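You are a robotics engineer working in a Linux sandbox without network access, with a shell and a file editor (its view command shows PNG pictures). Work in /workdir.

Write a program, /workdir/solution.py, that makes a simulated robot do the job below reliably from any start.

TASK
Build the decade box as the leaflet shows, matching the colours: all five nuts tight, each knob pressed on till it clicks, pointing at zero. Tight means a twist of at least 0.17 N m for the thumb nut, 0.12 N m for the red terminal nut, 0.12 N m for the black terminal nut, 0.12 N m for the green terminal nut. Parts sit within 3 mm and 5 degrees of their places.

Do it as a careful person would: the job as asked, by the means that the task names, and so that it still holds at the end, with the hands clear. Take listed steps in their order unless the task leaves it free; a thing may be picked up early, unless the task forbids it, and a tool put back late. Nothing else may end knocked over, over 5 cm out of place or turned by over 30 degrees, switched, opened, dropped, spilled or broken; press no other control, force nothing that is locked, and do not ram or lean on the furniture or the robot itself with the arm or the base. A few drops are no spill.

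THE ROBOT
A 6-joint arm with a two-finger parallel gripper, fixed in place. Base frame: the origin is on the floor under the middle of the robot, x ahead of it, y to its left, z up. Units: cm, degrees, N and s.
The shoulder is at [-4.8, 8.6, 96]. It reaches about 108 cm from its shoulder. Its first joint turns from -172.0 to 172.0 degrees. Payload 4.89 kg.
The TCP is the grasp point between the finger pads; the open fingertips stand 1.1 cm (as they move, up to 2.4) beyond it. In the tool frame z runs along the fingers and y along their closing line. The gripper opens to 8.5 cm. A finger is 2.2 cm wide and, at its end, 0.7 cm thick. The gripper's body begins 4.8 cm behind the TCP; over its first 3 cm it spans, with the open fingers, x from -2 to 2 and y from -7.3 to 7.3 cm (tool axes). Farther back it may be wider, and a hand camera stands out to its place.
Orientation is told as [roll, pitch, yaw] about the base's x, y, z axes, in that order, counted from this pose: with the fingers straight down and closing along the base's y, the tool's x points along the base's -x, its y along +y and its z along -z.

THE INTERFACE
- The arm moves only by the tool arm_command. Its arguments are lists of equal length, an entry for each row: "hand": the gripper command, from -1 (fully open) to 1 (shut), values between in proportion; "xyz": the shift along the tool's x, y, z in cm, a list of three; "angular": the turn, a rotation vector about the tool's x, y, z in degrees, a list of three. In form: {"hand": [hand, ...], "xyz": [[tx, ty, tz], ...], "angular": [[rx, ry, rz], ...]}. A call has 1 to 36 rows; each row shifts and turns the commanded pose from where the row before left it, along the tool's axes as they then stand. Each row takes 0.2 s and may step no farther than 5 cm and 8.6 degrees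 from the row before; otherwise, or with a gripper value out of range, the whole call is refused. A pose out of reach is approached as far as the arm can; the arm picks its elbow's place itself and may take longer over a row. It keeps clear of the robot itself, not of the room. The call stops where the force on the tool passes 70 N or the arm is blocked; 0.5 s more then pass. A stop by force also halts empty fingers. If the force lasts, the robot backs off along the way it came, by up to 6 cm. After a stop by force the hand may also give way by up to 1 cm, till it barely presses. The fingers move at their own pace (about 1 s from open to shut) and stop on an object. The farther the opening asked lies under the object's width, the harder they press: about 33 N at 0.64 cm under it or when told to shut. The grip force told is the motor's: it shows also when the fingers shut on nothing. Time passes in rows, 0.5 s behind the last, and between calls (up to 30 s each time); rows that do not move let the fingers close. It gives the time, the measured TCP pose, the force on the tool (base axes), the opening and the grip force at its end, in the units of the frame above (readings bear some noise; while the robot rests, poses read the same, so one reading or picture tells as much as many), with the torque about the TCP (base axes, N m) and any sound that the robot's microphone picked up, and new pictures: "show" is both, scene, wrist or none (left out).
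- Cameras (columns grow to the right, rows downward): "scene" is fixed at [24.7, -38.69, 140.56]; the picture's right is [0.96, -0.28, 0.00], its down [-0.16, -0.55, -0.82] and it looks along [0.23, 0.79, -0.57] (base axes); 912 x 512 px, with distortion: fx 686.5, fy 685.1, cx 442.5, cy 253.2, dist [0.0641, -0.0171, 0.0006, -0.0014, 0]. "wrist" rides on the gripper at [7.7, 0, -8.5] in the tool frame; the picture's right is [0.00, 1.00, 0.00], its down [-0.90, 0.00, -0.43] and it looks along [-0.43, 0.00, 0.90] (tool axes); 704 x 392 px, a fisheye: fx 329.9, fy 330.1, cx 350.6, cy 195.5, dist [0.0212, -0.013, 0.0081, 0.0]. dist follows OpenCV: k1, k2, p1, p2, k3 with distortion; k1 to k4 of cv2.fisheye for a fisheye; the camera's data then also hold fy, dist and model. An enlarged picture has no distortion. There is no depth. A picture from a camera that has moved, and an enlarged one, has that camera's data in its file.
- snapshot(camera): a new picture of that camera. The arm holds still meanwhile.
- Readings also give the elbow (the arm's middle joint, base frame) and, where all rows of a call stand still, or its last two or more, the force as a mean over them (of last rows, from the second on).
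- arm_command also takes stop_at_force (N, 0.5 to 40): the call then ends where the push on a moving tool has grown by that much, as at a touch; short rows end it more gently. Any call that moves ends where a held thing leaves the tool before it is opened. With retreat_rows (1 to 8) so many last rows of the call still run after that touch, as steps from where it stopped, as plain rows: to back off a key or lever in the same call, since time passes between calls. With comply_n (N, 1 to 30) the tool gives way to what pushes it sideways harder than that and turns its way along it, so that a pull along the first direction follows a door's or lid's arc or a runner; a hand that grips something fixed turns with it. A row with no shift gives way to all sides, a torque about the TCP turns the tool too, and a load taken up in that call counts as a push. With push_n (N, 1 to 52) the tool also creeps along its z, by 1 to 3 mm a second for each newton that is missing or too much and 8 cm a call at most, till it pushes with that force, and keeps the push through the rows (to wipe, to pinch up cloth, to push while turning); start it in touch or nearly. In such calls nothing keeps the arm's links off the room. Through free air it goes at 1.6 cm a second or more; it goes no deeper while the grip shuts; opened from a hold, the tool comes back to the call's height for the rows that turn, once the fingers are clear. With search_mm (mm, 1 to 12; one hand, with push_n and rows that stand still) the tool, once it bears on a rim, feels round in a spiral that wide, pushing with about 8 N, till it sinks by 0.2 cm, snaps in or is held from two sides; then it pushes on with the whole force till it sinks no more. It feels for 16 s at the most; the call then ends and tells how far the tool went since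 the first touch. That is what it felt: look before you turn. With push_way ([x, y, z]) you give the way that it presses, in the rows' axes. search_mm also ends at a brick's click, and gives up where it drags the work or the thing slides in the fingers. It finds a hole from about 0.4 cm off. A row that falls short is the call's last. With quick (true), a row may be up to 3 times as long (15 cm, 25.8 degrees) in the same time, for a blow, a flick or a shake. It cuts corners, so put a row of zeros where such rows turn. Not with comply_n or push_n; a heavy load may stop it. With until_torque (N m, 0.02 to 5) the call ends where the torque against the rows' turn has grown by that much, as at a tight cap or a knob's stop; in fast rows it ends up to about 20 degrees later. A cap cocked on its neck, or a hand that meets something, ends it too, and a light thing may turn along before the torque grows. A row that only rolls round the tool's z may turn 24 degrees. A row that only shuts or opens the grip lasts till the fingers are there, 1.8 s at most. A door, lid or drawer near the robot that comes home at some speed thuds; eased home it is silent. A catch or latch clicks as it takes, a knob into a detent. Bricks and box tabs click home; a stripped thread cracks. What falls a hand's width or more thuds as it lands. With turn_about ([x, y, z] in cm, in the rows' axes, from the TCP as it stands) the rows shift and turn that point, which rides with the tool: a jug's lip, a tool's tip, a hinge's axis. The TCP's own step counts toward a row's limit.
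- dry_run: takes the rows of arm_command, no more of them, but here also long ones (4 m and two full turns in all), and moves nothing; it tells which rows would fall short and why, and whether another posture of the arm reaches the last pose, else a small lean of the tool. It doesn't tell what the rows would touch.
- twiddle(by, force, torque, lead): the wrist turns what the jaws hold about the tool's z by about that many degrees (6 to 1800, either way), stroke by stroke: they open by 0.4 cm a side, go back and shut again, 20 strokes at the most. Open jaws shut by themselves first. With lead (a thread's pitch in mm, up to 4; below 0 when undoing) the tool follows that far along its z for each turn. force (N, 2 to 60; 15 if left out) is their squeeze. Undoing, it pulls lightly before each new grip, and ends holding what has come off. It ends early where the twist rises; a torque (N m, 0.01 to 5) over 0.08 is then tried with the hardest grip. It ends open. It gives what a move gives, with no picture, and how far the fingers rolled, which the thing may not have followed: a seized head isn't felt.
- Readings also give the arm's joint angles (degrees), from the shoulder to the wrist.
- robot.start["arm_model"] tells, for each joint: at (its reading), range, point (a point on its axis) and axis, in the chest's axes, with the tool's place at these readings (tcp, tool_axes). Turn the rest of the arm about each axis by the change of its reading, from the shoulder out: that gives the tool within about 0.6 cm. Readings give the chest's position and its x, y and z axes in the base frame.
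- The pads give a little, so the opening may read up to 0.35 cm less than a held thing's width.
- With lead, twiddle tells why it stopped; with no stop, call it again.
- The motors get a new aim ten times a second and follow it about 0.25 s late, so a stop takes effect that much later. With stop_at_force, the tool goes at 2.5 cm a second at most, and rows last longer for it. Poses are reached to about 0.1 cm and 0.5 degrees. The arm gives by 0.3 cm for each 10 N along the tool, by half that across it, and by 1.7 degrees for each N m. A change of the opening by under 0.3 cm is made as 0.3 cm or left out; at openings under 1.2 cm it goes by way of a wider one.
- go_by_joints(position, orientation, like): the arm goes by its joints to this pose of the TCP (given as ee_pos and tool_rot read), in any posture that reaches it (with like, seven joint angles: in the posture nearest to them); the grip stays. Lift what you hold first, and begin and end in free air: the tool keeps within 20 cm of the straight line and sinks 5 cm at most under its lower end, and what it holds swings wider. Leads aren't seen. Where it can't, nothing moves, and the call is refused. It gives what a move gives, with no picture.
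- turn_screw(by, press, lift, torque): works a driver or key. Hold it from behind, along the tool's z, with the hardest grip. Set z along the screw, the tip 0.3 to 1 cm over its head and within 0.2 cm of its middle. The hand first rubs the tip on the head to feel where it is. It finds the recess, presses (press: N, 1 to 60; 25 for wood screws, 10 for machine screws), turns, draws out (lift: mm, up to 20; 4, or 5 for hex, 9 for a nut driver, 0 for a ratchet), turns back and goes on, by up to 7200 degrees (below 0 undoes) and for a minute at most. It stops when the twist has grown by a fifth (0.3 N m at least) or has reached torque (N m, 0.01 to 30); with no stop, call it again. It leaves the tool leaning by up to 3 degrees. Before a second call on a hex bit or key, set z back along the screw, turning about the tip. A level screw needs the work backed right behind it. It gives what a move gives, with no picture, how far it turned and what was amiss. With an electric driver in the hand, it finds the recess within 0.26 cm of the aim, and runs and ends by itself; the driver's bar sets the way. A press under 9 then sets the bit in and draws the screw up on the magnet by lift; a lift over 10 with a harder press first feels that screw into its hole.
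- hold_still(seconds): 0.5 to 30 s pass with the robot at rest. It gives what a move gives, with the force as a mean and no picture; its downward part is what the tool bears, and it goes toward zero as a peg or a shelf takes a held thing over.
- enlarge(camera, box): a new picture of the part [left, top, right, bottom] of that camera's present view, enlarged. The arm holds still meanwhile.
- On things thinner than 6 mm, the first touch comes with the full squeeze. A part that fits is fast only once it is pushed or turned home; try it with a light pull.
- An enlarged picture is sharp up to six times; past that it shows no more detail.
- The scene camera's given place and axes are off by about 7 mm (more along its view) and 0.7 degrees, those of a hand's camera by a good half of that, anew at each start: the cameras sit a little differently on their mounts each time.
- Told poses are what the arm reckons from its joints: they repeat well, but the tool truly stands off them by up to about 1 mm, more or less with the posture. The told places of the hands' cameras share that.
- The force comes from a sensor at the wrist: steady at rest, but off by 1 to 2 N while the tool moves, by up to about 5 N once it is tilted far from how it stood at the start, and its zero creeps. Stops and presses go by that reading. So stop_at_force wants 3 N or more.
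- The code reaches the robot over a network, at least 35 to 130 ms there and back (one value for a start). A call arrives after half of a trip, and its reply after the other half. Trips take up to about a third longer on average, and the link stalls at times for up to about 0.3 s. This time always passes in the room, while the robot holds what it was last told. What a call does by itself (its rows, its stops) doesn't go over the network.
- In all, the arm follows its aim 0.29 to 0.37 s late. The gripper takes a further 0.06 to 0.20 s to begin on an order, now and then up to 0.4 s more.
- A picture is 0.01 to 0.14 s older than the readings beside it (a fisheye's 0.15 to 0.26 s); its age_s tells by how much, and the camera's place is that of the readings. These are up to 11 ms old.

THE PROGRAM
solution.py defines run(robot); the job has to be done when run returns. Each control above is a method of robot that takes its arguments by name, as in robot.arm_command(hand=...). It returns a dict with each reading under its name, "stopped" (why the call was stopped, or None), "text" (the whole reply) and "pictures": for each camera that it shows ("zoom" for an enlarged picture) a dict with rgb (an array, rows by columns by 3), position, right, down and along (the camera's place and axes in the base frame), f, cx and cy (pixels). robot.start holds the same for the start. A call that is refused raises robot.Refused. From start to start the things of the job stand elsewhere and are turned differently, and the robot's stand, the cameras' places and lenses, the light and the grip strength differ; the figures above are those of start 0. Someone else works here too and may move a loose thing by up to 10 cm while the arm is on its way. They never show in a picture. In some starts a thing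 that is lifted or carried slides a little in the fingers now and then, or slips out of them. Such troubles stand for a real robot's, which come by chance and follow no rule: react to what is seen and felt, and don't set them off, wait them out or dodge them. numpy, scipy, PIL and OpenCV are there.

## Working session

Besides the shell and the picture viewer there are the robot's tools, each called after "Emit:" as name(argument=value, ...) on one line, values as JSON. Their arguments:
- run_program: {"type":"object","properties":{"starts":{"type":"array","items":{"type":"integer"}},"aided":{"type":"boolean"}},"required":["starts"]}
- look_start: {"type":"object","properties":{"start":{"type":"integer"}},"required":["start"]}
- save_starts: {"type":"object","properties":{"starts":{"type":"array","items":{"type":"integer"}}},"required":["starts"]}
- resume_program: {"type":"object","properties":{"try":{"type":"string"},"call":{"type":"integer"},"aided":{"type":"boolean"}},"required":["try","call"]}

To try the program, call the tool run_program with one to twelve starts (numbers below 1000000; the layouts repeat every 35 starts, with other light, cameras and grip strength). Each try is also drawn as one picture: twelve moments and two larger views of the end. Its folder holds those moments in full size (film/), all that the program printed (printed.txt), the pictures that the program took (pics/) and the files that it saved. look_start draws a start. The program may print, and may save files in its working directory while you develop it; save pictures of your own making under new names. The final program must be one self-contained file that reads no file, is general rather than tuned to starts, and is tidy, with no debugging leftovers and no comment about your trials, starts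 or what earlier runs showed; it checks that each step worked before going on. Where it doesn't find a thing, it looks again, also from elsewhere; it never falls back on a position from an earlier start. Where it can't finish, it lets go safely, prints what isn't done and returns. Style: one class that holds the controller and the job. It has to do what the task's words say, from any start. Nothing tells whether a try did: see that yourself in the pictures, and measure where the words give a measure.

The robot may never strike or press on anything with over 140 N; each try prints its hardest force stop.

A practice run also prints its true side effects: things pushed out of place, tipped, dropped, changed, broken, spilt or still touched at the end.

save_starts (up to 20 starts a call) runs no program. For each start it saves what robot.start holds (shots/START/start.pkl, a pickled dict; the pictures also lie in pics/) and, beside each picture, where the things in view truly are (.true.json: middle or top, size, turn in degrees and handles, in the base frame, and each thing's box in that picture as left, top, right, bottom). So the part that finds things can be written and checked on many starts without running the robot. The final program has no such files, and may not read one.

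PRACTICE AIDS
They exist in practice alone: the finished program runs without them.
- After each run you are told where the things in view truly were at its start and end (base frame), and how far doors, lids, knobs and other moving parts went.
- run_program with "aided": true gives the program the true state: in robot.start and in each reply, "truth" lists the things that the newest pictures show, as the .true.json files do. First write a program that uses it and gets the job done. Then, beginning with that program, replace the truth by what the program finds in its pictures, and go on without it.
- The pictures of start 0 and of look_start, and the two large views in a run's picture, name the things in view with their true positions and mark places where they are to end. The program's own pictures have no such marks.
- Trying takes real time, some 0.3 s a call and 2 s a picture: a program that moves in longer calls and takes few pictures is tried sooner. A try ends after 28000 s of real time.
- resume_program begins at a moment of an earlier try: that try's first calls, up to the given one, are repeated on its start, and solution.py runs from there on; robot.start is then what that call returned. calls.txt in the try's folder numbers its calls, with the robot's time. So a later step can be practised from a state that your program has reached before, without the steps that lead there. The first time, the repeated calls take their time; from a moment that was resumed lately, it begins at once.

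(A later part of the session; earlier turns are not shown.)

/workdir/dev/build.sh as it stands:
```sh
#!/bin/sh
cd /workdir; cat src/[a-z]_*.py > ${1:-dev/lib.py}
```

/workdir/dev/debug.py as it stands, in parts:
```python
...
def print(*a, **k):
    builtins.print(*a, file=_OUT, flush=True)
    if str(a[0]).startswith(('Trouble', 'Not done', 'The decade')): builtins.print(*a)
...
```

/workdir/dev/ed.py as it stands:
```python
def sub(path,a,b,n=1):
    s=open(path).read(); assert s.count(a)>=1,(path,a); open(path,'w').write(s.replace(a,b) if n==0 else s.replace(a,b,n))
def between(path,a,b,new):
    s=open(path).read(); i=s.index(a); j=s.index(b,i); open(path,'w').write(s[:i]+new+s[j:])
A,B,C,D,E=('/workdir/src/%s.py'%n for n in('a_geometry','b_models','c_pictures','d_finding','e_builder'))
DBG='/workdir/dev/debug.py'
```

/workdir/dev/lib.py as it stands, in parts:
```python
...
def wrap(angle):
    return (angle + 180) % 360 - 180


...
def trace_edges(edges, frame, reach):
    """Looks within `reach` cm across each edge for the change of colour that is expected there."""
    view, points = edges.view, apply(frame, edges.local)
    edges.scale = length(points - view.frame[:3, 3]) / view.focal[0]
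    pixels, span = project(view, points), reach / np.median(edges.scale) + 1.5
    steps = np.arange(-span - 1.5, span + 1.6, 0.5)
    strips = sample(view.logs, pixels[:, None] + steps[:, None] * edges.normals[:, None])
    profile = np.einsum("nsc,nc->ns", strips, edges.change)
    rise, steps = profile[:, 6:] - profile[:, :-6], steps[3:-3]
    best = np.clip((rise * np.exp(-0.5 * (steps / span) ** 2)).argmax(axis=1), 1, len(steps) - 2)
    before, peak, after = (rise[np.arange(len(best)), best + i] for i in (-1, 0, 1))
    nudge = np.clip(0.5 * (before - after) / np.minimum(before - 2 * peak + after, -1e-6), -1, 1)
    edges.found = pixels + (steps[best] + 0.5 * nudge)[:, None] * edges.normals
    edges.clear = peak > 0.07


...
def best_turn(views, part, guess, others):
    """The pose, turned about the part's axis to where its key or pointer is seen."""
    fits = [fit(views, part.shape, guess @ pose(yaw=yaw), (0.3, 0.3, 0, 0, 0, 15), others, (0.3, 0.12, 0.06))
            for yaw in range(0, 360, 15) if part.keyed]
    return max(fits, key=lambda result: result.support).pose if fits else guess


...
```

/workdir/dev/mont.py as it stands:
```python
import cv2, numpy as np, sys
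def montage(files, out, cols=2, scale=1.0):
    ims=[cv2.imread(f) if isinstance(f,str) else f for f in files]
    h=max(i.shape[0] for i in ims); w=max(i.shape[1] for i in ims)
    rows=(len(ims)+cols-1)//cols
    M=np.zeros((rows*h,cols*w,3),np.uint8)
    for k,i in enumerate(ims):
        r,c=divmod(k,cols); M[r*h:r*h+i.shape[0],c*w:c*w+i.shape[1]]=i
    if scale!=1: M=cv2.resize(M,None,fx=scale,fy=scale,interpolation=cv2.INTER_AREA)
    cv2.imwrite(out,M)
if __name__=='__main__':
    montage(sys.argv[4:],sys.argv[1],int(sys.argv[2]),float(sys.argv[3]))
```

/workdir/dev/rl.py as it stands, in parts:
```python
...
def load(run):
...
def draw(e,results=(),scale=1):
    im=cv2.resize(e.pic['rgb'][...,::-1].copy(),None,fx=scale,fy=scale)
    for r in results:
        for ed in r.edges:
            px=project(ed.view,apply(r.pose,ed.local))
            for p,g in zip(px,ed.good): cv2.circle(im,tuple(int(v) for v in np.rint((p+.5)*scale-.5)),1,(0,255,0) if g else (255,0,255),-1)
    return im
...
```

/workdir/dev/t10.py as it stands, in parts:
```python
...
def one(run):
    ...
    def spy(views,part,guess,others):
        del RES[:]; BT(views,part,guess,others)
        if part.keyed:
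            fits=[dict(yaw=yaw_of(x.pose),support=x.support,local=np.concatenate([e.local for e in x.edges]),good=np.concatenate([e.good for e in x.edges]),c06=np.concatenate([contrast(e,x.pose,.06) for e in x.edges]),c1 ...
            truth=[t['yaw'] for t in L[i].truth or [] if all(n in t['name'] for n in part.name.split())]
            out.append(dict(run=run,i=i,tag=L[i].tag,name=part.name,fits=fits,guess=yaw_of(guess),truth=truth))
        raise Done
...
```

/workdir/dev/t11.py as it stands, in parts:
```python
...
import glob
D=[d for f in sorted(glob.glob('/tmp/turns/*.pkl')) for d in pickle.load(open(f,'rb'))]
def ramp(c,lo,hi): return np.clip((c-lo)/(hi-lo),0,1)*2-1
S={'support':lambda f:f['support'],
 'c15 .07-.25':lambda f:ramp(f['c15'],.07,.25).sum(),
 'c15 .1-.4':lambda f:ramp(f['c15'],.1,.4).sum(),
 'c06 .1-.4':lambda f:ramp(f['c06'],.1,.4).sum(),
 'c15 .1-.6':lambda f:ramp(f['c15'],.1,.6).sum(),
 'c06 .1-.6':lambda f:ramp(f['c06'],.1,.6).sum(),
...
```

```bash
cd /workdir/dev; sed -i "s/for d in pickle.load(open(f,'rb'))\]/for d in pickle.load(open(f,'rb')) if len(d['fits'])>20]/" t11.py; sleep 200; OMP_NUM_THREADS=1 python3 t11.py; wc -l /tmp/t10.txt
```

```text
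truth differs 025_start43 31 deck measure_loose [131.0] 180.0
deck inspect 40
   support      [-15   9  25  35  35  39] median 59
   c15 .07-.25  [44. 65. 68. 71. 72. 75.] median 98
   c15 .1-.4    [35. 39. 46. 48. 53. 53.] median 85
   c06 .1-.4    [22. 39. 42. 43. 44. 48.] median 75
   c15 .1-.6    [ 7. 24. 25. 29. 30. 31.] median 51
   c06 .1-.6    [ 1. 24. 25. 26. 29. 30.] median 53
   c15 0-1      [-0.  7.  8. 14. 14. 17.] median 32
   c15 miss     [32. 50. 61. 62. 66. 67.] median 92
   c06 miss     [32. 33. 44. 46. 59. 60.] median 87
   c15 miss.5   [37. 61. 66. 66. 66. 68.] median 95
   c06 miss.5   [37. 43. 48. 51. 56. 63.] median 89
   c15 mean     [11. 11. 14. 14. 15. 15.] median 22
   c06 mean     [ 9. 11. 11. 12. 13. 14.] median 21
deck measure_loose 182
   support      [-8 -5 -3 -2  0  5] median 48
   c15 .07-.25  [-0.  2.  9. 11. 12. 12.] median 41
   c15 .1-.4    [0. 0. 3. 5. 7. 8.] median 46
   c06 .1-.4    [0. 0. 4. 5. 7. 8.] median 49
   c15 .1-.6    [-3. -2. -1.  0.  0.  0.] median 39
   c06 .1-.6    [-2. -2. -1. -0.  0.  1.] median 41
   c15 0-1      [-9. -5. -3. -2. -2.  0.] median 29
   c15 miss     [-1. -1.  1.  2.  4.  5.] median 48
   c06 miss     [-1. -1.  1.  1.  6.  9.] median 50
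   c15 miss.5   [-0.  2.  5.  8.  9. 12.] median 47
   c06 miss.5   [-0.  1.  5.  9. 10. 12.] median 48
   c15 mean     [-1.  0.  0.  4.  5.  6.] median 26
   c06 mean     [-1.  0.  0.  5.  5.  6.] median 27
knob inspect 25
   support      [ 5 51 51 56 60 60] median 77
   c15 .07-.25  [69. 70. 73. 74. 84. 85.] median 99
   c15 .1-.4    [77. 79. 80. 80. 87. 90.] median 95
   c06 .1-.4    [ 41.  80.  85.  88.  98. 102.] median 116
   c15 .1-.6    [74. 79. 80. 80. 82. 82.] median 92
   c06 .1-.6    [49. 84. 87. 90. 94. 95.] median 111
   c15 0-1      [58. 61. 63. 63. 66. 68.] median 76
   c15 miss     [69. 73. 74. 75. 75. 78.] median 92
   c06 miss     [19. 68. 72. 88. 91. 91.] median 107
   c15 miss.5   [73. 74. 78. 81. 82. 83.] median 93
   c06 miss.5   [28. 74. 74. 88. 92. 99.] median 112
   c15 mean     [27. 28. 28. 28. 29. 29.] median 33
   c06 mean     [13. 27. 29. 33. 34. 35.] median 39
knob measure_load 180
   support      [-2  2  3  3  3  4] median 15
   c15 .07-.25  [3. 4. 5. 6. 6. 8.] median 16
   c15 .1-.4    [ 9.  9. 10. 10. 10. 11.] median 18
   c06 .1-.4    [15. 15. 15. 16. 16. 16.] median 22
   c15 .1-.6    [ 9.  9.  9. 10. 10. 10.] median 16
   c06 .1-.6    [13. 15. 15. 15. 15. 15.] median 20
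   c15 0-1      [6. 7. 7. 8. 8. 8.] median 13
   c15 miss     [ 8.  8.  9.  9.  9. 10.] median 17
   c06 miss     [ 9.  9.  9. 10. 13. 13.] median 21
   c15 miss.5   [ 8.  9. 10. 11. 11. 11.] median 18
   c06 miss.5   [13. 13. 14. 15. 15. 16.] median 22
   c15 mean     [16. 17. 18. 18. 18. 18.] median 31
   c06 mean     [20. 21. 24. 25. 26. 27.] median 38
knob measure_loose 173
   support      [-2 -1 15 22 27 27] median 47
   c15 .07-.25  [-0.  0. 22. 24. 26. 27.] median 39
   c15 .1-.4    [ 0.  1. 23. 26. 27. 28.] median 41
   c06 .1-.4    [ 0.  0. 26. 29. 30. 31.] median 49
   c15 .1-.6    [-0.  0. 23. 25. 25. 27.] median 40
   c06 .1-.6    [-0. -0. 26. 29. 29. 31.] median 48
   c15 0-1      [-1. -1. 16. 17. 18. 19.] median 34
   c15 miss     [-0.  0. 15. 21. 24. 25.] median 40
   c06 miss     [-1. -0. 23. 25. 26. 28.] median 48
   c15 miss.5   [-0.  1. 20. 22. 25. 26.] median 41
   c06 miss.5   [-1. -0. 25. 26. 28. 29.] median 48
   c15 mean     [ 2.  6. 22. 22. 29. 30.] median 41
   c06 mean     [ 2.  2. 26. 30. 30. 34.] median 48
46 /tmp/t10.txt
```

```bash
cd /workdir/dev; cat > _a.py <<'P'
exec(open('t11.py').read().split('for kind in sorted')[0])
s=S['c06 .1-.4']; ims=[]
for d in D:
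    a=[s(f) for f in d['fits'] if abs(wrap(f['yaw']-d['true']))<10]; w=[s(f) for f in d['fits'] if abs(wrap(f['yaw']-d['true']))>=20]
    a0=[f['support'] for f in d['fits'] if abs(wrap(f['yaw']-d['true']))<10]; w0=[f['support'] for f in d['fits'] if abs(wrap(f['yaw']-d['true']))>=20]
    if max(a)-max(w)<14:
        f=max(d['fits'],key=s); print(d['run'],d['i'],d['name'],d['tag'],'margin %.0f old %.0f share %.2f'%(max(a)-max(w),max(a0)-max(w0),f['good'].mean()),d['truth'],'%.0f'%f['yaw'])
        ims.append(cv2.resize(draw(load(d['run'])[d['i']]),(300,300)))
ims+=[ims[0]*0]*(-len(ims)%6)
cv2.imwrite('look.png',np.vstack([np.hstack(ims[i:i+6]) for i in range(0,len(ims),6)]))
P
OMP_NUM_THREADS=1 python3 _a.py
```

```text
truth differs 025_start43 31 deck measure_loose [131.0] 180.0
025_start43 31 blue deck measure_loose margin 9 old 9 share 0.00 [131.0] 180
025_start43 156 blue knob measure_loose margin 0 old -2 share 0.71 [] 15
026_start10 33 blue deck measure_loose margin 7 old -8 share 0.75 [-41.0] -41
026_start16 13 red deck measure_loose margin 0 old 0 share 0.76 [109.0] 120
026_start17 25 green deck measure_loose margin 8 old 12 share 0.87 [167.0] 168
026_start19 46 green deck measure_loose margin 13 old 23 share 0.84 [-133.0] -133
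026_start3 25 green deck measure_loose margin 4 old -5 share 0.69 [-2.0] -3
026_start5 36 green deck measure_loose margin 5 old 14 share 0.82 [-7.0] -7
027_start29 13 red deck measure_loose margin 0 old -2 share 0.01 [] -91
029_start1408 114 blue knob measure_loose margin 0 old -1 share 0.77 [] 75
```

View /workdir/dev/look.png

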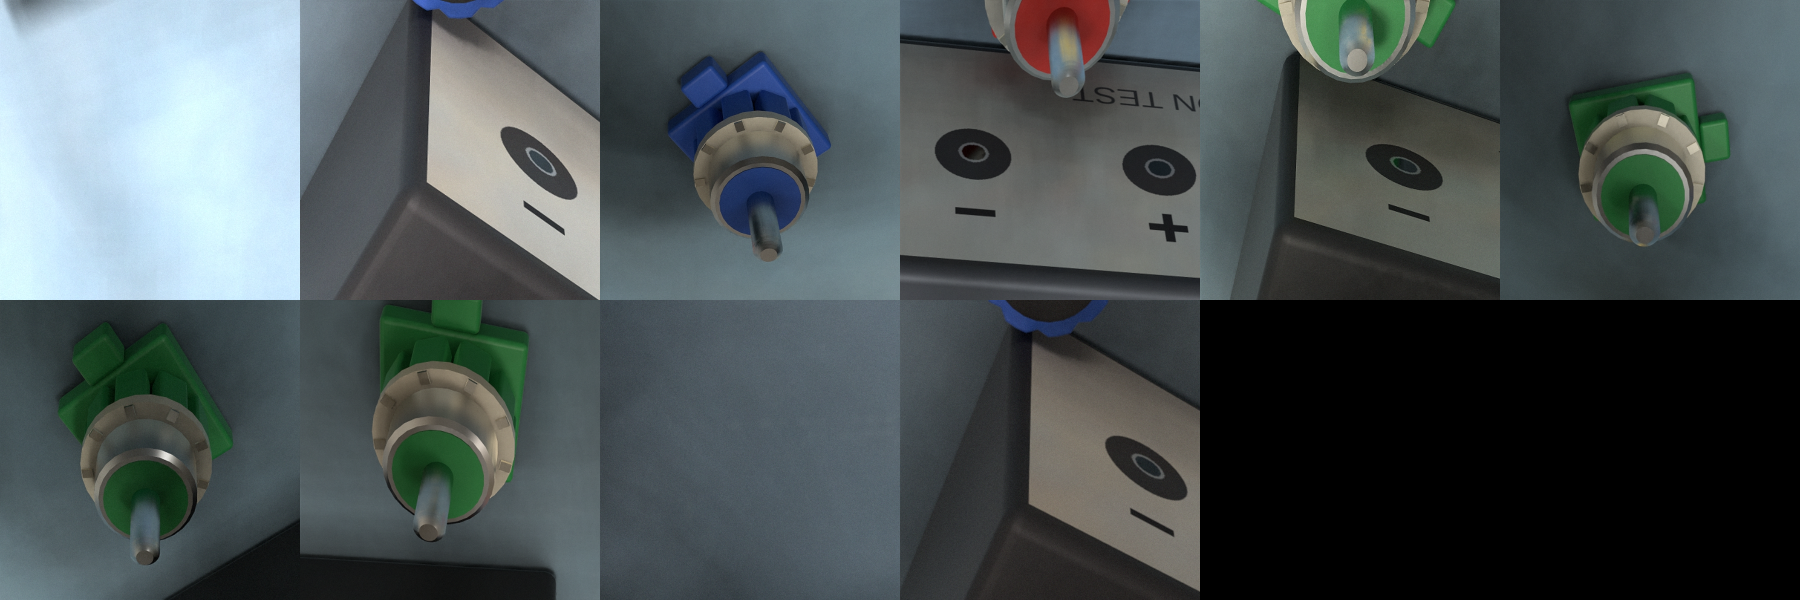

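```bash
cd /workdir/dev; cat > _a.py <<'P'
exec(open('t11.py').read().split('for kind in sorted')[0])
skip={('025_start43',31),('025_start43',156),('026_start16',13),('026_start17',25),('027_start29',13),('029_start1408',114)}
D=[d for d in D if (d['run'],d['i']) not in skip]; kinds=sorted({d['kind'] for d in D}); print(kinds,len(D))
def show(n,s):
    out=[]
    for kind in kinds:
        m=[]
        for d in D:
            if d['kind']!=kind: continue
            med=np.median(np.concatenate([f['c06'] for f in d['fits']]))
            a=[s(f,med) for f in d['fits'] if abs(wrap(f['yaw']-d['true']))<10]; w=[s(f,med) for f in d['fits'] if abs(wrap(f['yaw']-d['true']))>=20]
            m.append(max(a)-max(w))
        m=np.sort(m); out.append('%4.0f %4.0f %4.0f (%3.0f)'%(*m[:3],np.median(m)))
    print('%-22s'%n,' | '.join(out))
for c in ('c06','c15'):
  for cap in (.2,.25,.3,.4):
    for off in (.5,.65,.8):
        show(f'{c} cap {cap} off {off}',lambda f,med:2*(np.clip(f[c]/cap,0,1)-off).sum())
for k in (.7,1):
    for off in (.5,.65,.8): show(f'c06 med*{k} off {off}',lambda f,med:2*(np.clip(f['c06']/(k*med),0,1)-off).sum())
P
OMP_NUM_THREADS=1 python3 _a.py
```

```text
truth differs 025_start43 31 deck measure_loose [131.0] 180.0
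['deck inspect', 'deck measure_loose', 'knob inspect', 'knob measure_load', 'knob measure_loose'] 611
c06 cap 0.2 off 0.5      17   38   50 ( 87) |   -9   12   12 ( 38) |   29   37   68 ( 92) |    0    1    1 ( 14) |   20   23   24 ( 38)
c06 cap 0.2 off 0.65     13   34   50 ( 88) |    9    9   10 ( 40) |   27   36   69 ( 89) |    5    5    6 ( 16) |   20   21   23 ( 39)
c06 cap 0.2 off 0.8      10   31   49 ( 88) |    6    7    8 ( 41) |   24   34   63 ( 86) |    9    9    9 ( 16) |   18   20   23 ( 40)
c06 cap 0.25 off 0.5     32   39   55 ( 87) |   -3   12   14 ( 40) |   31   47   73 ( 97) |    6    6    6 ( 17) |   22   24   24 ( 41)
c06 cap 0.25 off 0.65    29   36   53 ( 86) |   11   12   13 ( 42) |   28   46   67 ( 94) |   10   11   11 ( 18) |   22   22   23 ( 41)
c06 cap 0.25 off 0.8     26   32   51 ( 88) |    7    9   10 ( 44) |   26   45   61 ( 90) |   10   11   11 ( 18) |   19   22   23 ( 42)
c06 cap 0.3 off 0.5      39   48   50 ( 86) |    5   10   16 ( 42) |   34   56   71 (101) |   10   10   11 ( 18) |   23   24   25 ( 43)
c06 cap 0.3 off 0.65     35   45   51 ( 84) |   12   12   14 ( 44) |   31   55   65 ( 97) |   10   12   13 ( 19) |   23   23   24 ( 43)
c06 cap 0.3 off 0.8      32   41   49 ( 84) |    7   11   11 ( 46) |   27   54   59 ( 94) |   10   11   12 ( 18) |   20   23   24 ( 43)
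c06 cap 0.4 off 0.5      37   38   41 ( 74) |    7   10   11 ( 44) |   39   67   69 (104) |   12   12   14 ( 19) |   25   25   26 ( 45)
c06 cap 0.4 off 0.65     33   35   41 ( 70) |    7    8    8 ( 47) |   36   63   66 (102) |   12   13   13 ( 19) |   25   25   25 ( 45)
c06 cap 0.4 off 0.8      28   30   43 ( 69) |    5    5    6 ( 48) |   31   57   65 ( 99) |   11   11   12 ( 19) |   23   24   25 ( 45)
c15 cap 0.2 off 0.5      38   50   54 ( 88) |    7   10   11 ( 36) |   48   49   52 ( 78) |   -5   -5   -4 (  8) |   15   17   18 ( 30)
c15 cap 0.2 off 0.65     34   49   54 ( 87) |    9   10   11 ( 38) |   51   51   54 ( 75) |    0    0    0 ( 11) |   17   18   19 ( 31)
c15 cap 0.2 off 0.8      31   49   55 ( 87) |    6    7    7 ( 40) |   48   53   54 ( 71) |    5    5    5 ( 12) |   14   17   18 ( 31)
c15 cap 0.25 off 0.5     39   55   61 ( 90) |    9   10   14 ( 39) |   55   55   57 ( 84) |   -2   -1    0 ( 12) |   17   19   20 ( 32)
c15 cap 0.25 off 0.65    36   55   63 ( 90) |   11   11   12 ( 40) |   57   58   59 ( 80) |    3    4    5 ( 13) |   19   19   20 ( 33)
c15 cap 0.25 off 0.8     32   55   60 ( 88) |    7    8    9 ( 42) |   54   58   60 ( 77) |    7    7    7 ( 14) |   15   19   19 ( 34)
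c15 cap 0.3 off 0.5      39   58   60 ( 89) |    9   11   13 ( 40) |   60   60   61 ( 87) |    1    2    3 ( 14) |   19   21   21 ( 34)
c15 cap 0.3 off 0.65     35   58   61 ( 87) |   10   11   11 ( 42) |   62   62   63 ( 85) |    6    6    7 ( 15) |   20   20   21 ( 35)
c15 cap 0.3 off 0.8      32   58   61 ( 85) |    7    9    9 ( 44) |   59   61   65 ( 80) |    6    8    8 ( 15) |   16   19   20 ( 35)
c15 cap 0.4 off 0.5      37   49   51 ( 78) |    6    8   10 ( 42) |   64   67   67 ( 89) |    7    8    8 ( 15) |   21   21   23 ( 36)
c15 cap 0.4 off 0.65     34   45   51 ( 77) |    6    7    8 ( 45) |   67   67   67 ( 86) |    7    8    8 ( 15) |   21   22   22 ( 37)
c15 cap 0.4 off 0.8      30   39   52 ( 78) |    4    5    5 ( 47) |   66   66   68 ( 83) |    8    9    9 ( 15) |   19   20   22 ( 37)
c06 med*0.7 off 0.5      10   39   49 ( 88) |   -8   12   14 ( 39) |   24   28   73 (100) |    1    5    5 ( 17) |   23   25   25 ( 44)
c06 med*0.7 off 0.65      7   36   49 ( 87) |   11   12   14 ( 40) |   23   27   67 ( 97) |    6    7    8 ( 18) |   23   24   24 ( 44)
c06 med*0.7 off 0.8       5   33   49 ( 89) |    8   12   13 ( 42) |   22   24   60 ( 96) |    8    9   10 ( 18) |   22   23   24 ( 44)
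c06 med*1 off 0.5        23   37   53 ( 91) |    5   11   16 ( 42) |   32   38   70 (104) |    8   10   12 ( 19) |   26   26   27 ( 46)
c06 med*1 off 0.65       19   34   50 ( 90) |   12   12   16 ( 44) |   29   37   63 (102) |   11   12   13 ( 19) |   26   27   27 ( 46)
c06 med*1 off 0.8        16   30   48 ( 88) |    7   13   13 ( 47) |   26   36   57 (100) |   11   11   12 ( 19) |   24   25   26 ( 45)
```

```bash
cd /workdir/dev; cat > _e.py <<'P'
from ed import *
sub(C,"    edges.clear = peak > 0.07\n","    edges.contrast, edges.clear = peak, peak > 0.07\n")
sub(C,'''    """The pose, turned about the part's axis to where its key or pointer is seen."""
    fits =''','''    """The pose, turned about the part's axis to where all its edges, with its key or pointer, show most clearly."""
    def clarity(result):
        return sum((np.clip(edges.contrast / 0.3, 0, 1) - 0.65).sum() for edges in result.edges)

    fits =''')
sub(C,"    return max(fits, key=lambda result: result.support).pose if fits else guess","    return max(fits, key=clarity).pose if fits else guess")
P
python3 _e.py; cd ..; dev/build.sh; python3 dev/lint.py; cd dev; mv /tmp/turns /tmp/turns_old; sed -i "s/local=np.concatenate(\[e.local for e in x.edges\])/peak=np.concatenate([e.contrast for e in x.edges])/" t10.py
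OMP_NUM_THREADS=1 timeout 560 python3 t10.py 031_start25 031_start27 026_start10 026_start3 026_start5 026_start19 026_start77 026_start84 025_start117 025_start11 | tr '\n' ' '
cat > _a.py <<'P'
exec(open('t11.py').read().split('for kind in sorted')[0])
s=lambda f:2*(np.clip(f['peak']/.3,0,1)-.65).sum()
for kind in sorted({d['kind'] for d in D}):
    m=[max(s(f) for f in d['fits'] if abs(wrap(f['yaw']-d['true']))<10)-max(s(f) for f in d['fits'] if abs(wrap(f['yaw']-d['true']))>=20) for d in D if d['kind']==kind]
    e=[abs(wrap(max(d['fits'],key=s)['yaw']-max(d['fits'],key=lambda f:f['support'])['yaw'])) for d in D if d['kind']==kind]
    print(kind,len(m),np.sort(m)[:5].round(),'diff to old',np.sort(e)[::-1][:8].round(1))
P
python3 _a.py
```

```text
unused fn run
1646 lines
('031_start25', 15) ('031_start27', 14) ('026_start10', 14) ('026_start3', 14) ('026_start5', 15) ('026_start19', 15) ('026_start77', 17) ('026_start84', 14) ('025_start117', 14) truth differs 025_start11 40 deck measure_loose [7.0] 92.06518338649883Traceback (most recent call last):
  File "/workdir/dev/_a.py", line 4, in <module>
    m=[max(s(f) for f in d['fits'] if abs(wrap(f['yaw']-d['true']))<10)-max(s(f) for f in d['fits'] if abs(wrap(f['yaw']-d['true']))>=20) for d in D if d['kind']==kind]
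       ~~~^^^^^^^^^^^^^^^^^^^^^^^^^^^^^^^^^^^^^^^^^^^^^^^^^^^^^^^^^^^^^
  File "/workdir/dev/_a.py", line 4, in <genexpr>
    m=[max(s(f) for f in d['fits'] if abs(wrap(f['yaw']-d['true']))<10)-max(s(f) for f in d['fits'] if abs(wrap(f['yaw']-d['true']))>=20) for d in D if d['kind']==kind]
           ~^^^
  File "/workdir/dev/_a.py", line 2, in <lambda>
    s=lambda f:2*(np.clip(f['peak']/.3,0,1)-.65).sum()
                          ~^^^^^^^^
KeyError: 'peak'
```

```bash
cd /workdir/dev; sed -i "s/^s=lambda/D=[d for d in D if 'peak' in d['fits'][0]]\ns=lambda/" _a.py; python3 _a.py; cat > _b.py <<'P'
from rl import *
L=load('025_start11'); print([e.tag for e in L[36:44]]); cv2.imwrite('look.png',np.hstack([cv2.resize(draw(L[i]),(450,450)) for i in (40,41)]))
for d in pickle.load(open('/tmp/turns/025_start11.pkl','rb')):
    if d['i']==40: print(d['name'],[(int(f['yaw']),f['support'],int(2*(np.clip(f['c06']/.3,0,1)-.65).sum())) for f in d['fits']])
P
python3 _b.py
```

```text
truth differs 025_start11 40 deck measure_loose [7.0] 92.06518338649883
deck inspect 13 [36. 66. 71. 75. 88.] diff to old [90.8  2.9  0.9  0.7  0.5  0.2  0.2  0.1]
deck measure_loose 36 [12. 13. 13. 15. 29.] diff to old [180.  179.3   0.8   0.1   0.1   0.    0.    0. ]
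knob inspect 9 [ 70.  77.  88.  99. 102.] diff to old [0.9 0.7 0.3 0.2 0.1 0.1 0.  0. ]
knob measure_load 38 [13. 13. 13. 14. 14.] diff to old [105.6   1.3   0.7   0.6   0.4   0.4   0.3   0.3]
knob measure_loose 36 [18. 25. 25. 27. 32.] diff to old [0.6 0.5 0.3 0.2 0.1 0.1 0.1 0.1]
['measure_case', 'measure_load', 'measure_case', 'seen_at_place', 'measure_loose', 'survey', 'survey', 'survey']
green deck [(-31, np.int64(-318), -401), (-16, np.int64(-311), -384), (6, np.int64(-298), -385), (13, np.int64(-305), -382), (33, np.int64(-309), -383), (39, np.int64(-307), -383), (61, np.int64(-314), -388), (70, np.int64(-315), -391), (92, np.int64(-289), -368), (106, np.int64(-317), -400), (125, np.int64(-312), -389), (129, np.int64(-312), -401), (150, np.int64(-315), -408), (164, np.int64(-323), -410), (176, np.int64(-305), -387), (-163, np.int64(-322), -400), (-146, np.int64(-315), -399), (-141, np.int64(-313), -404), (-119, np.int64(-310), -391), (-99, np.int64(-322), -404), (-87, np.int64(-304), -379), (-72, np.int64(-319), -397), (-54, np.int64(-308), -383), (-52, np.int64(-305), -393)]
```

View /workdir/dev/look.png

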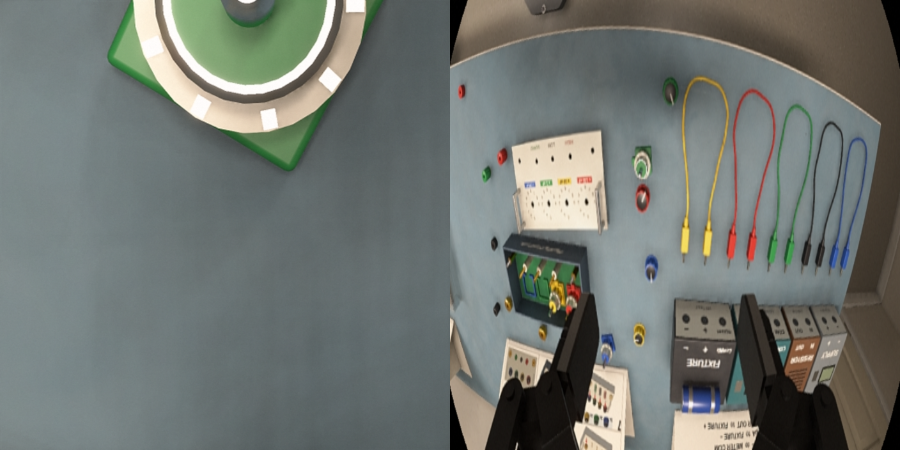

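```bash
cd /workdir; sed -n 137,223p src/d_finding.py; sed -n 183,314p src/b_models.py; dev/build.sh solution.py; python3 dev/lint.py solution.py; grep -n -i "start[s ]\|trial\|run [0-9]\|debug\|pickle\|open(\|truth\|earlier" solution.py | cut -c1-160; grep -n "print(" solution.py
```

```text
def find_parts(views, floor, parts, others):
    """Sets the pose of each of these parts that is found.

    `floor` holds the points that a part could rest on. Those off the bench count only for upset parts.
    """
    step = length((floor[1, 0] - floor[0, 0])[:2])
    bare = np.max([shows(view, floor, "bench") for view in views], axis=0).astype(float)
    there, around = (ndimage.uniform_filter(bare, round(size / step)) for size in (1.5, 7))
    on_top, apart = floor[..., 2] > floor[..., 2].min() + 0.1, gaps(others, floor + UP) > 0.7
    in_the_open = around * ((there < 0.75) & (around > 0.3) & apart & ~on_top)
    for look in {part.look for part in parts}:
        alike, places = [part for part in parts if part.look == look], []
        glossy = ["grey", "shade"] if look == "dark" else []
        spots = [shows(view, floor + 0.8 * UP, look, *glossy).astype(float) for view in views]
        spots = [-ndimage.gaussian_laplace(spot, 0.9 / step) * (0.9 / step) ** 2 for spot in spots]
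        votes = np.sort(spots, axis=0)[-4:].mean(axis=0)
        cells = peaks(votes * in_the_open, round(3 / step), 0.06)[:30]
        if any(part.upset for part in alike):
            cells += peaks(votes * (on_top & apart), round(3 / step), 0.06)[:6]
        for cell in cells:
            taken = [footing(part.shape, frame) for found in places for part, (score, frame) in zip(alike, found)
                     if score > 0.55]
            if all(length(floor[cell] - place) > 1.8 for place in taken):
                places.append([identify(views, part, floor[cell], others) if part.upset or not on_top[cell]
                               else (0.0, np.eye(4)) for part in alike])
        scores = np.reshape([[belief(part, *seen) for part, seen in zip(alike, found)] for found in places],
                            (-1, len(alike)))
        for row, column in zip(*linear_sum_assignment(np.maximum(scores, 0), maximize=True)):
            if scores[row, column] > 0:
                alike[column].pose = places[row][column][1]


def lock_on(view, shape, guess):
    """The best fit from starts ever farther round the guess, which may be a few centimetres off."""
    fits = []
    for offset in sorted(grid(2.4, 2.4, 1.2).reshape(-1, 3), key=length):
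        fits.append(fit([view], shape, shifted(guess, offset), (2, 2, 2, 3, 3, 3), (),
                        (1.0, 0.6, 0.3, 0.12, 0.06, 0.04), 0.2))
        if fits[-1].share > 0.7:
            break
    return max(fits, key=lambda result: result.share)


def sit_of_camera(views, panel):
    """How the camera sits on its mount, and the panel's true pose, from views of it from several sides."""
    def unpack(values):
        return pose(values[:3], turn=values[3:6]), panel @ pose(values[6:9], values[9])

    def errors(values):
        mount, frame = unpack(values)
        for edges in seen:
            edges.view.frame = edges.view.told @ mount
        return [(edge_errors(edges, frame) / np.maximum(edges.scale, 0.03))[edges.good] for edges in seen]

    fits = [lock_on(view, panel_shape(), panel) for view in views]
    seen = [result.edges[0] for result in fits if result.share > 0.45]
    if len(seen) < len(views) - 1:
        raise RuntimeError("the panel wasn't seen clearly enough to calibrate the camera")
    best = least_squares(lambda values: np.concatenate([*errors(values), values[:6]]), np.zeros(10), loss="soft_l1").x
    if max(abs(misses).mean() for misses in errors(best)) > 2.2:
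        raise RuntimeError("the views of the panel don't agree")
    return unpack(best)


def map_obstacles(views, ground, known):
    """A map of the things that have no model: they may reach up to where some view sees the bench behind.

    Gives the distance from them for each cell at each level, and the cells that are bare bench.
    """
    step = length(ground[1, 0] - ground[0, 0])
    levels = np.arange(0, 20, step)
    heights, unseen = np.zeros(ground.shape[:2]), np.ones(ground.shape[:2], bool)
    for level in levels:
        unseen[unseen] = ~np.any([shows(view, ground[unseen] + level * UP, "bench") for view in views], axis=0)
        heights[unseen] = level + step
    bare = ndimage.binary_opening(heights == 0, iterations=3)
    before_the_bench = np.cumsum(bare, axis=0) == 0
    modelled = np.minimum(gaps(known, ground + 0.5 * UP), gaps(known, ground + 1.5 * UP)) < 1.0
    heights[before_the_bench | modelled] = 0
    white = np.max([shows(view, ground, "light") for view in views], axis=0) & (heights > 0)
    leaflet = ndimage.uniform_filter(white - 0.35 * (heights > 0), round(8 / step)) > 0
    slope = 1 + np.tan(np.radians(LEAFLET_SLOPE)) * step * np.cumsum(leaflet & (heights > 0), axis=0)
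    heights[leaflet] = np.minimum(heights, slope)[leaflet]
    solid = ndimage.grey_closing(heights, size=3)[..., None] > levels
    return step * (ndimage.distance_transform_edt(~solid) - ndimage.distance_transform_edt(solid) - 0.5 * ~solid), bare


def panel_shape():
    shape = [block("white", (11, 5.6), 0, 0.2)]
    for colour, (x, y) in DIALS.items():
        shape += [disc("hole", 0.41, 0.2, 0.202, (x, y)), block(colour, (1.59, 0.35), 0.2, 0.202, (x, -0.42))]
    shape += [disc("hole", 0.35, 0.2, 0.202, at) for at in [*POSTS.values(), *STUDS]]
    for x, y in HANDLES:
        shape += [block("metal", (0.3, 2.5), HANDLE_TOP - 0.8, HANDLE_TOP, (x, y))]
        shape += [block("metal", (0.3, 0.3), 0.2, HANDLE_TOP - 0.8, (x, y + dy)) for dy in (-2.2, 2.2)]
    return shape


def rest_shape():
    """The wooden H that the panel lies on at first, in the panel's frame."""
    strips = [block("brass", (0.6, 4.8), -PANEL_REST, 0, (x, -0.35)) for x in (-5.5, 5.5)]
    return [*strips, block("brass", (4.9, 0.8), -PANEL_REST, -0.9, (0, -0.35))]


def fingertip(opening):
    """How far the fingertips stand beyond the TCP."""
    return np.interp(opening, [0, 2, 3.2, 4.5, 6.5, 8.5], [2.4, 2.43, 2.35, 2.19, 1.8, 1.1])


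def finger_shape(opening):
    """What the fingers hide from the wrist camera, in the tool frame."""
    tip, shape = fingertip(opening), []
    for side in (-1, 1):
        shape += [block("hand", (1.2, 0.45), tip - 3.8, tip + 0.1, (0, side * (opening / 2 + 0.42))),
                  block("hand", (1.0, 0.75), tip - 3.8, tip - 0.2, (0, side * (opening / 2 + 0.9))),
                  block("hand", (2.1, 2.2), -9, tip - 3.2, (0, side * (opening / 2 + 2.2)))]
    return shape


def hand_points(opening):
    """Points that fill the hand and its camera, in the tool frame."""
    tip, face = fingertip(opening), opening / 2
    solids = [block("hand", (2, 6.5), -10, tip - 6), disc("hand", 3.9, -28, -7),
              block("hand", (1.3, 1.4), -10.6, -7.7, (7.7, 0)), block("hand", (0.6, 1.4), -11.4, -9.2, (9.5, 0)),
              block("hand", (1.1, 4.2), -11.5, -7, (-4.2, 0))]
    for side in (-1, 1):
        solids += [block("hand", (1.1, 0.375), tip - 3.8, tip, (0, side * (face + 0.375))),
                   block("hand", (0.8, 0.3), tip - 3.8, tip - 0.7, (0, side * (face + 1.05))),
                   block("hand", (1.9, 1.65), tip - 6, tip - 3.9, (0, side * (face + 1.65)))]
    return fill(solids)


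def fill(shape):
    """A few points in each solid of a shape, its corners or rim among them."""
    points = []
    for solid in shape:
        axes = [np.linspace(-1, 1, 2 + int(np.sqrt(4 * half))) for half in solid.half]
        unit = np.stack(np.meshgrid(*axes), axis=-1).reshape(-1, 3)
        if solid.round:
            unit[:, :2] /= np.maximum(length(unit[:, :2]), 1)[:, None]
        points.append(solid.middle + unit * solid.half)
    return np.concatenate(points)


def bounds(shape):
    """The middle of a shape and the radius of a ball that holds it."""
    low = np.min([solid.middle - solid.half for solid in shape], axis=0)
    high = np.max([solid.middle + solid.half for solid in shape], axis=0)
    return (low + high) / 2, length(high - low) / 2


def gaps(scene, points, most=3.0):
    """How far each point is from the nearest solid in a list of (shape, pose); below zero inside."""
    gap = np.full(points.shape[:-1], float(most))
    for shape, frame in scene:
        middle, radius = bounds(shape)
        near = length(points - apply(frame, middle)) < radius + most
        local, least = apply(inverse(frame), points[near]), gap[near]
        for solid in shape if near.any() else []:
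            beyond = abs(local - solid.middle) - solid.half
            if solid.round:
                beyond[:, 0], beyond[:, 1] = length((local - solid.middle)[:, :2]) - solid.half[0], -np.inf
            least = np.minimum(least, length(np.maximum(beyond, 0)) + np.minimum(beyond.max(axis=1), 0))
        gap[near] = least
    return gap


def cast(scene, origin, rays, shrink=0.0):
    """For each ray: the paint of what it meets first in a list of (shape, pose), and how far off."""
    paint, depth = np.full(len(rays), PAINT_NAMES.index("bench")), np.full(len(rays), np.inf)
    for shape, frame in scene:
        start, way = apply(inverse(frame), origin), frame[:3, :3].T @ rays.T + 1e-12
        middle, radius = bounds(shape)
        within_sight = ((middle - start) @ way) ** 2 > length(middle - start) ** 2 - radius ** 2
        for solid in shape if within_sight.any() else []:
            offset, half = start - solid.middle, np.maximum(solid.half - shrink, 0)
            slabs = (-half - offset)[:, None] / way, (half - offset)[:, None] / way
            near, far = np.minimum(*slabs).max(axis=0), np.maximum(*slabs).min(axis=0)
            if solid.round:
                a, b = way[0] ** 2 + way[1] ** 2, offset[:2] @ way[:2]
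                gap = b * b - a * (offset[:2] @ offset[:2] - half[0] ** 2)
                root = np.sqrt(np.maximum(gap, 0))
                near, far = np.maximum(near, (-b - root) / a), np.minimum(far, (-b + root) / a)
            hit = (near < far) & (near > 0) & (near < depth)
            paint[hit], depth[hit] = solid.paint, near[hit]
    return paint, depth


def outline(shape, eye, spacing):
    """Points on the edges of a shape as seen from `eye`, and the edges' directions there."""
    points, tangents = [], []

    def add_line(a, b):
        count = int(length(b - a) / spacing)
        points.extend(a + (b - a) * (i + 0.5) / count for i in range(count))
        tangents.extend([(b - a) / max(length(b - a), 1e-9)] * count)

    for solid in shape:
        middle, half = solid.middle, solid.half
        levels = [half[2] * UP, -half[2] * UP] if half[2] > 0.02 else [half[2] * UP]
        if solid.round:
            angles = np.linspace(0, 2 * np.pi, max(32, int(6.3 * half[0] / spacing)), endpoint=False)
            ring = np.stack([np.cos(angles), np.sin(angles), 0 * angles], axis=1)
            for level in levels:
                points.extend(middle + level + half[0] * ring)
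                tangents.extend(np.cross(UP, ring))
            to_eye = (eye - middle)[:2]
            spread = np.degrees(np.arccos(min(1, half[0] / max(length(to_eye), 1e-9))))
            for side in (-1, 1):
                flank = middle + half[0] * heading(bearing_of(to_eye) + side * spread)
                add_line(flank - half[2] * UP, flank + half[2] * UP)
        else:
            corners = [middle + half * signs for signs in ((1, 1, 0), (-1, 1, 0), (-1, -1, 0), (1, -1, 0))]
            for level in levels:
                for i in range(4):
                    add_line(corners[i - 1] + level, corners[i] + level)
    return np.array(points), np.array(tangents)


unused fn run
1646 lines
360:            offset, half = start - solid.middle, np.maximum(solid.half - shrink, 0)
768:    """The best fit from starts ever farther round the guess, which may be a few centimetres off."""
901:        a, b = start @ pose(pivot), goal @ pose(pivot)
1464:            start = shifted(self.aim, -np.clip(0.7 * sag, -0.2, 0.2) * UP)
1465:            rows = [start @ pose(yaw=back * i / 14) for i in range(15)]
1609:                print(f"Trouble: {trouble}.")
1641:        print("Not done: " + ", ".join(missing) + "." if missing else "The decade box is built.")
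```

```bash
cd /workdir/dev; cat > _e.py <<'P'
from ed import *
sub(D,'"""The best fit from starts ever farther round the guess, which may be a few centimetres off."""','"""The best fit from places ever farther round the guess, which may be a few centimetres off."""')
P
python3 _e.py; cd ..; dev/build.sh; dev/build.sh solution.py; python3 dev/lint.py solution.py; cp -r src dev/src_032; md5sum solution.py; tail -4 solution.py
```

```text
unused fn run
1646 lines
715e16a2e65bd6685c9bc0a077188630  solution.py


def run(robot):
    DecadeBoxBuilder(robot).build()
```

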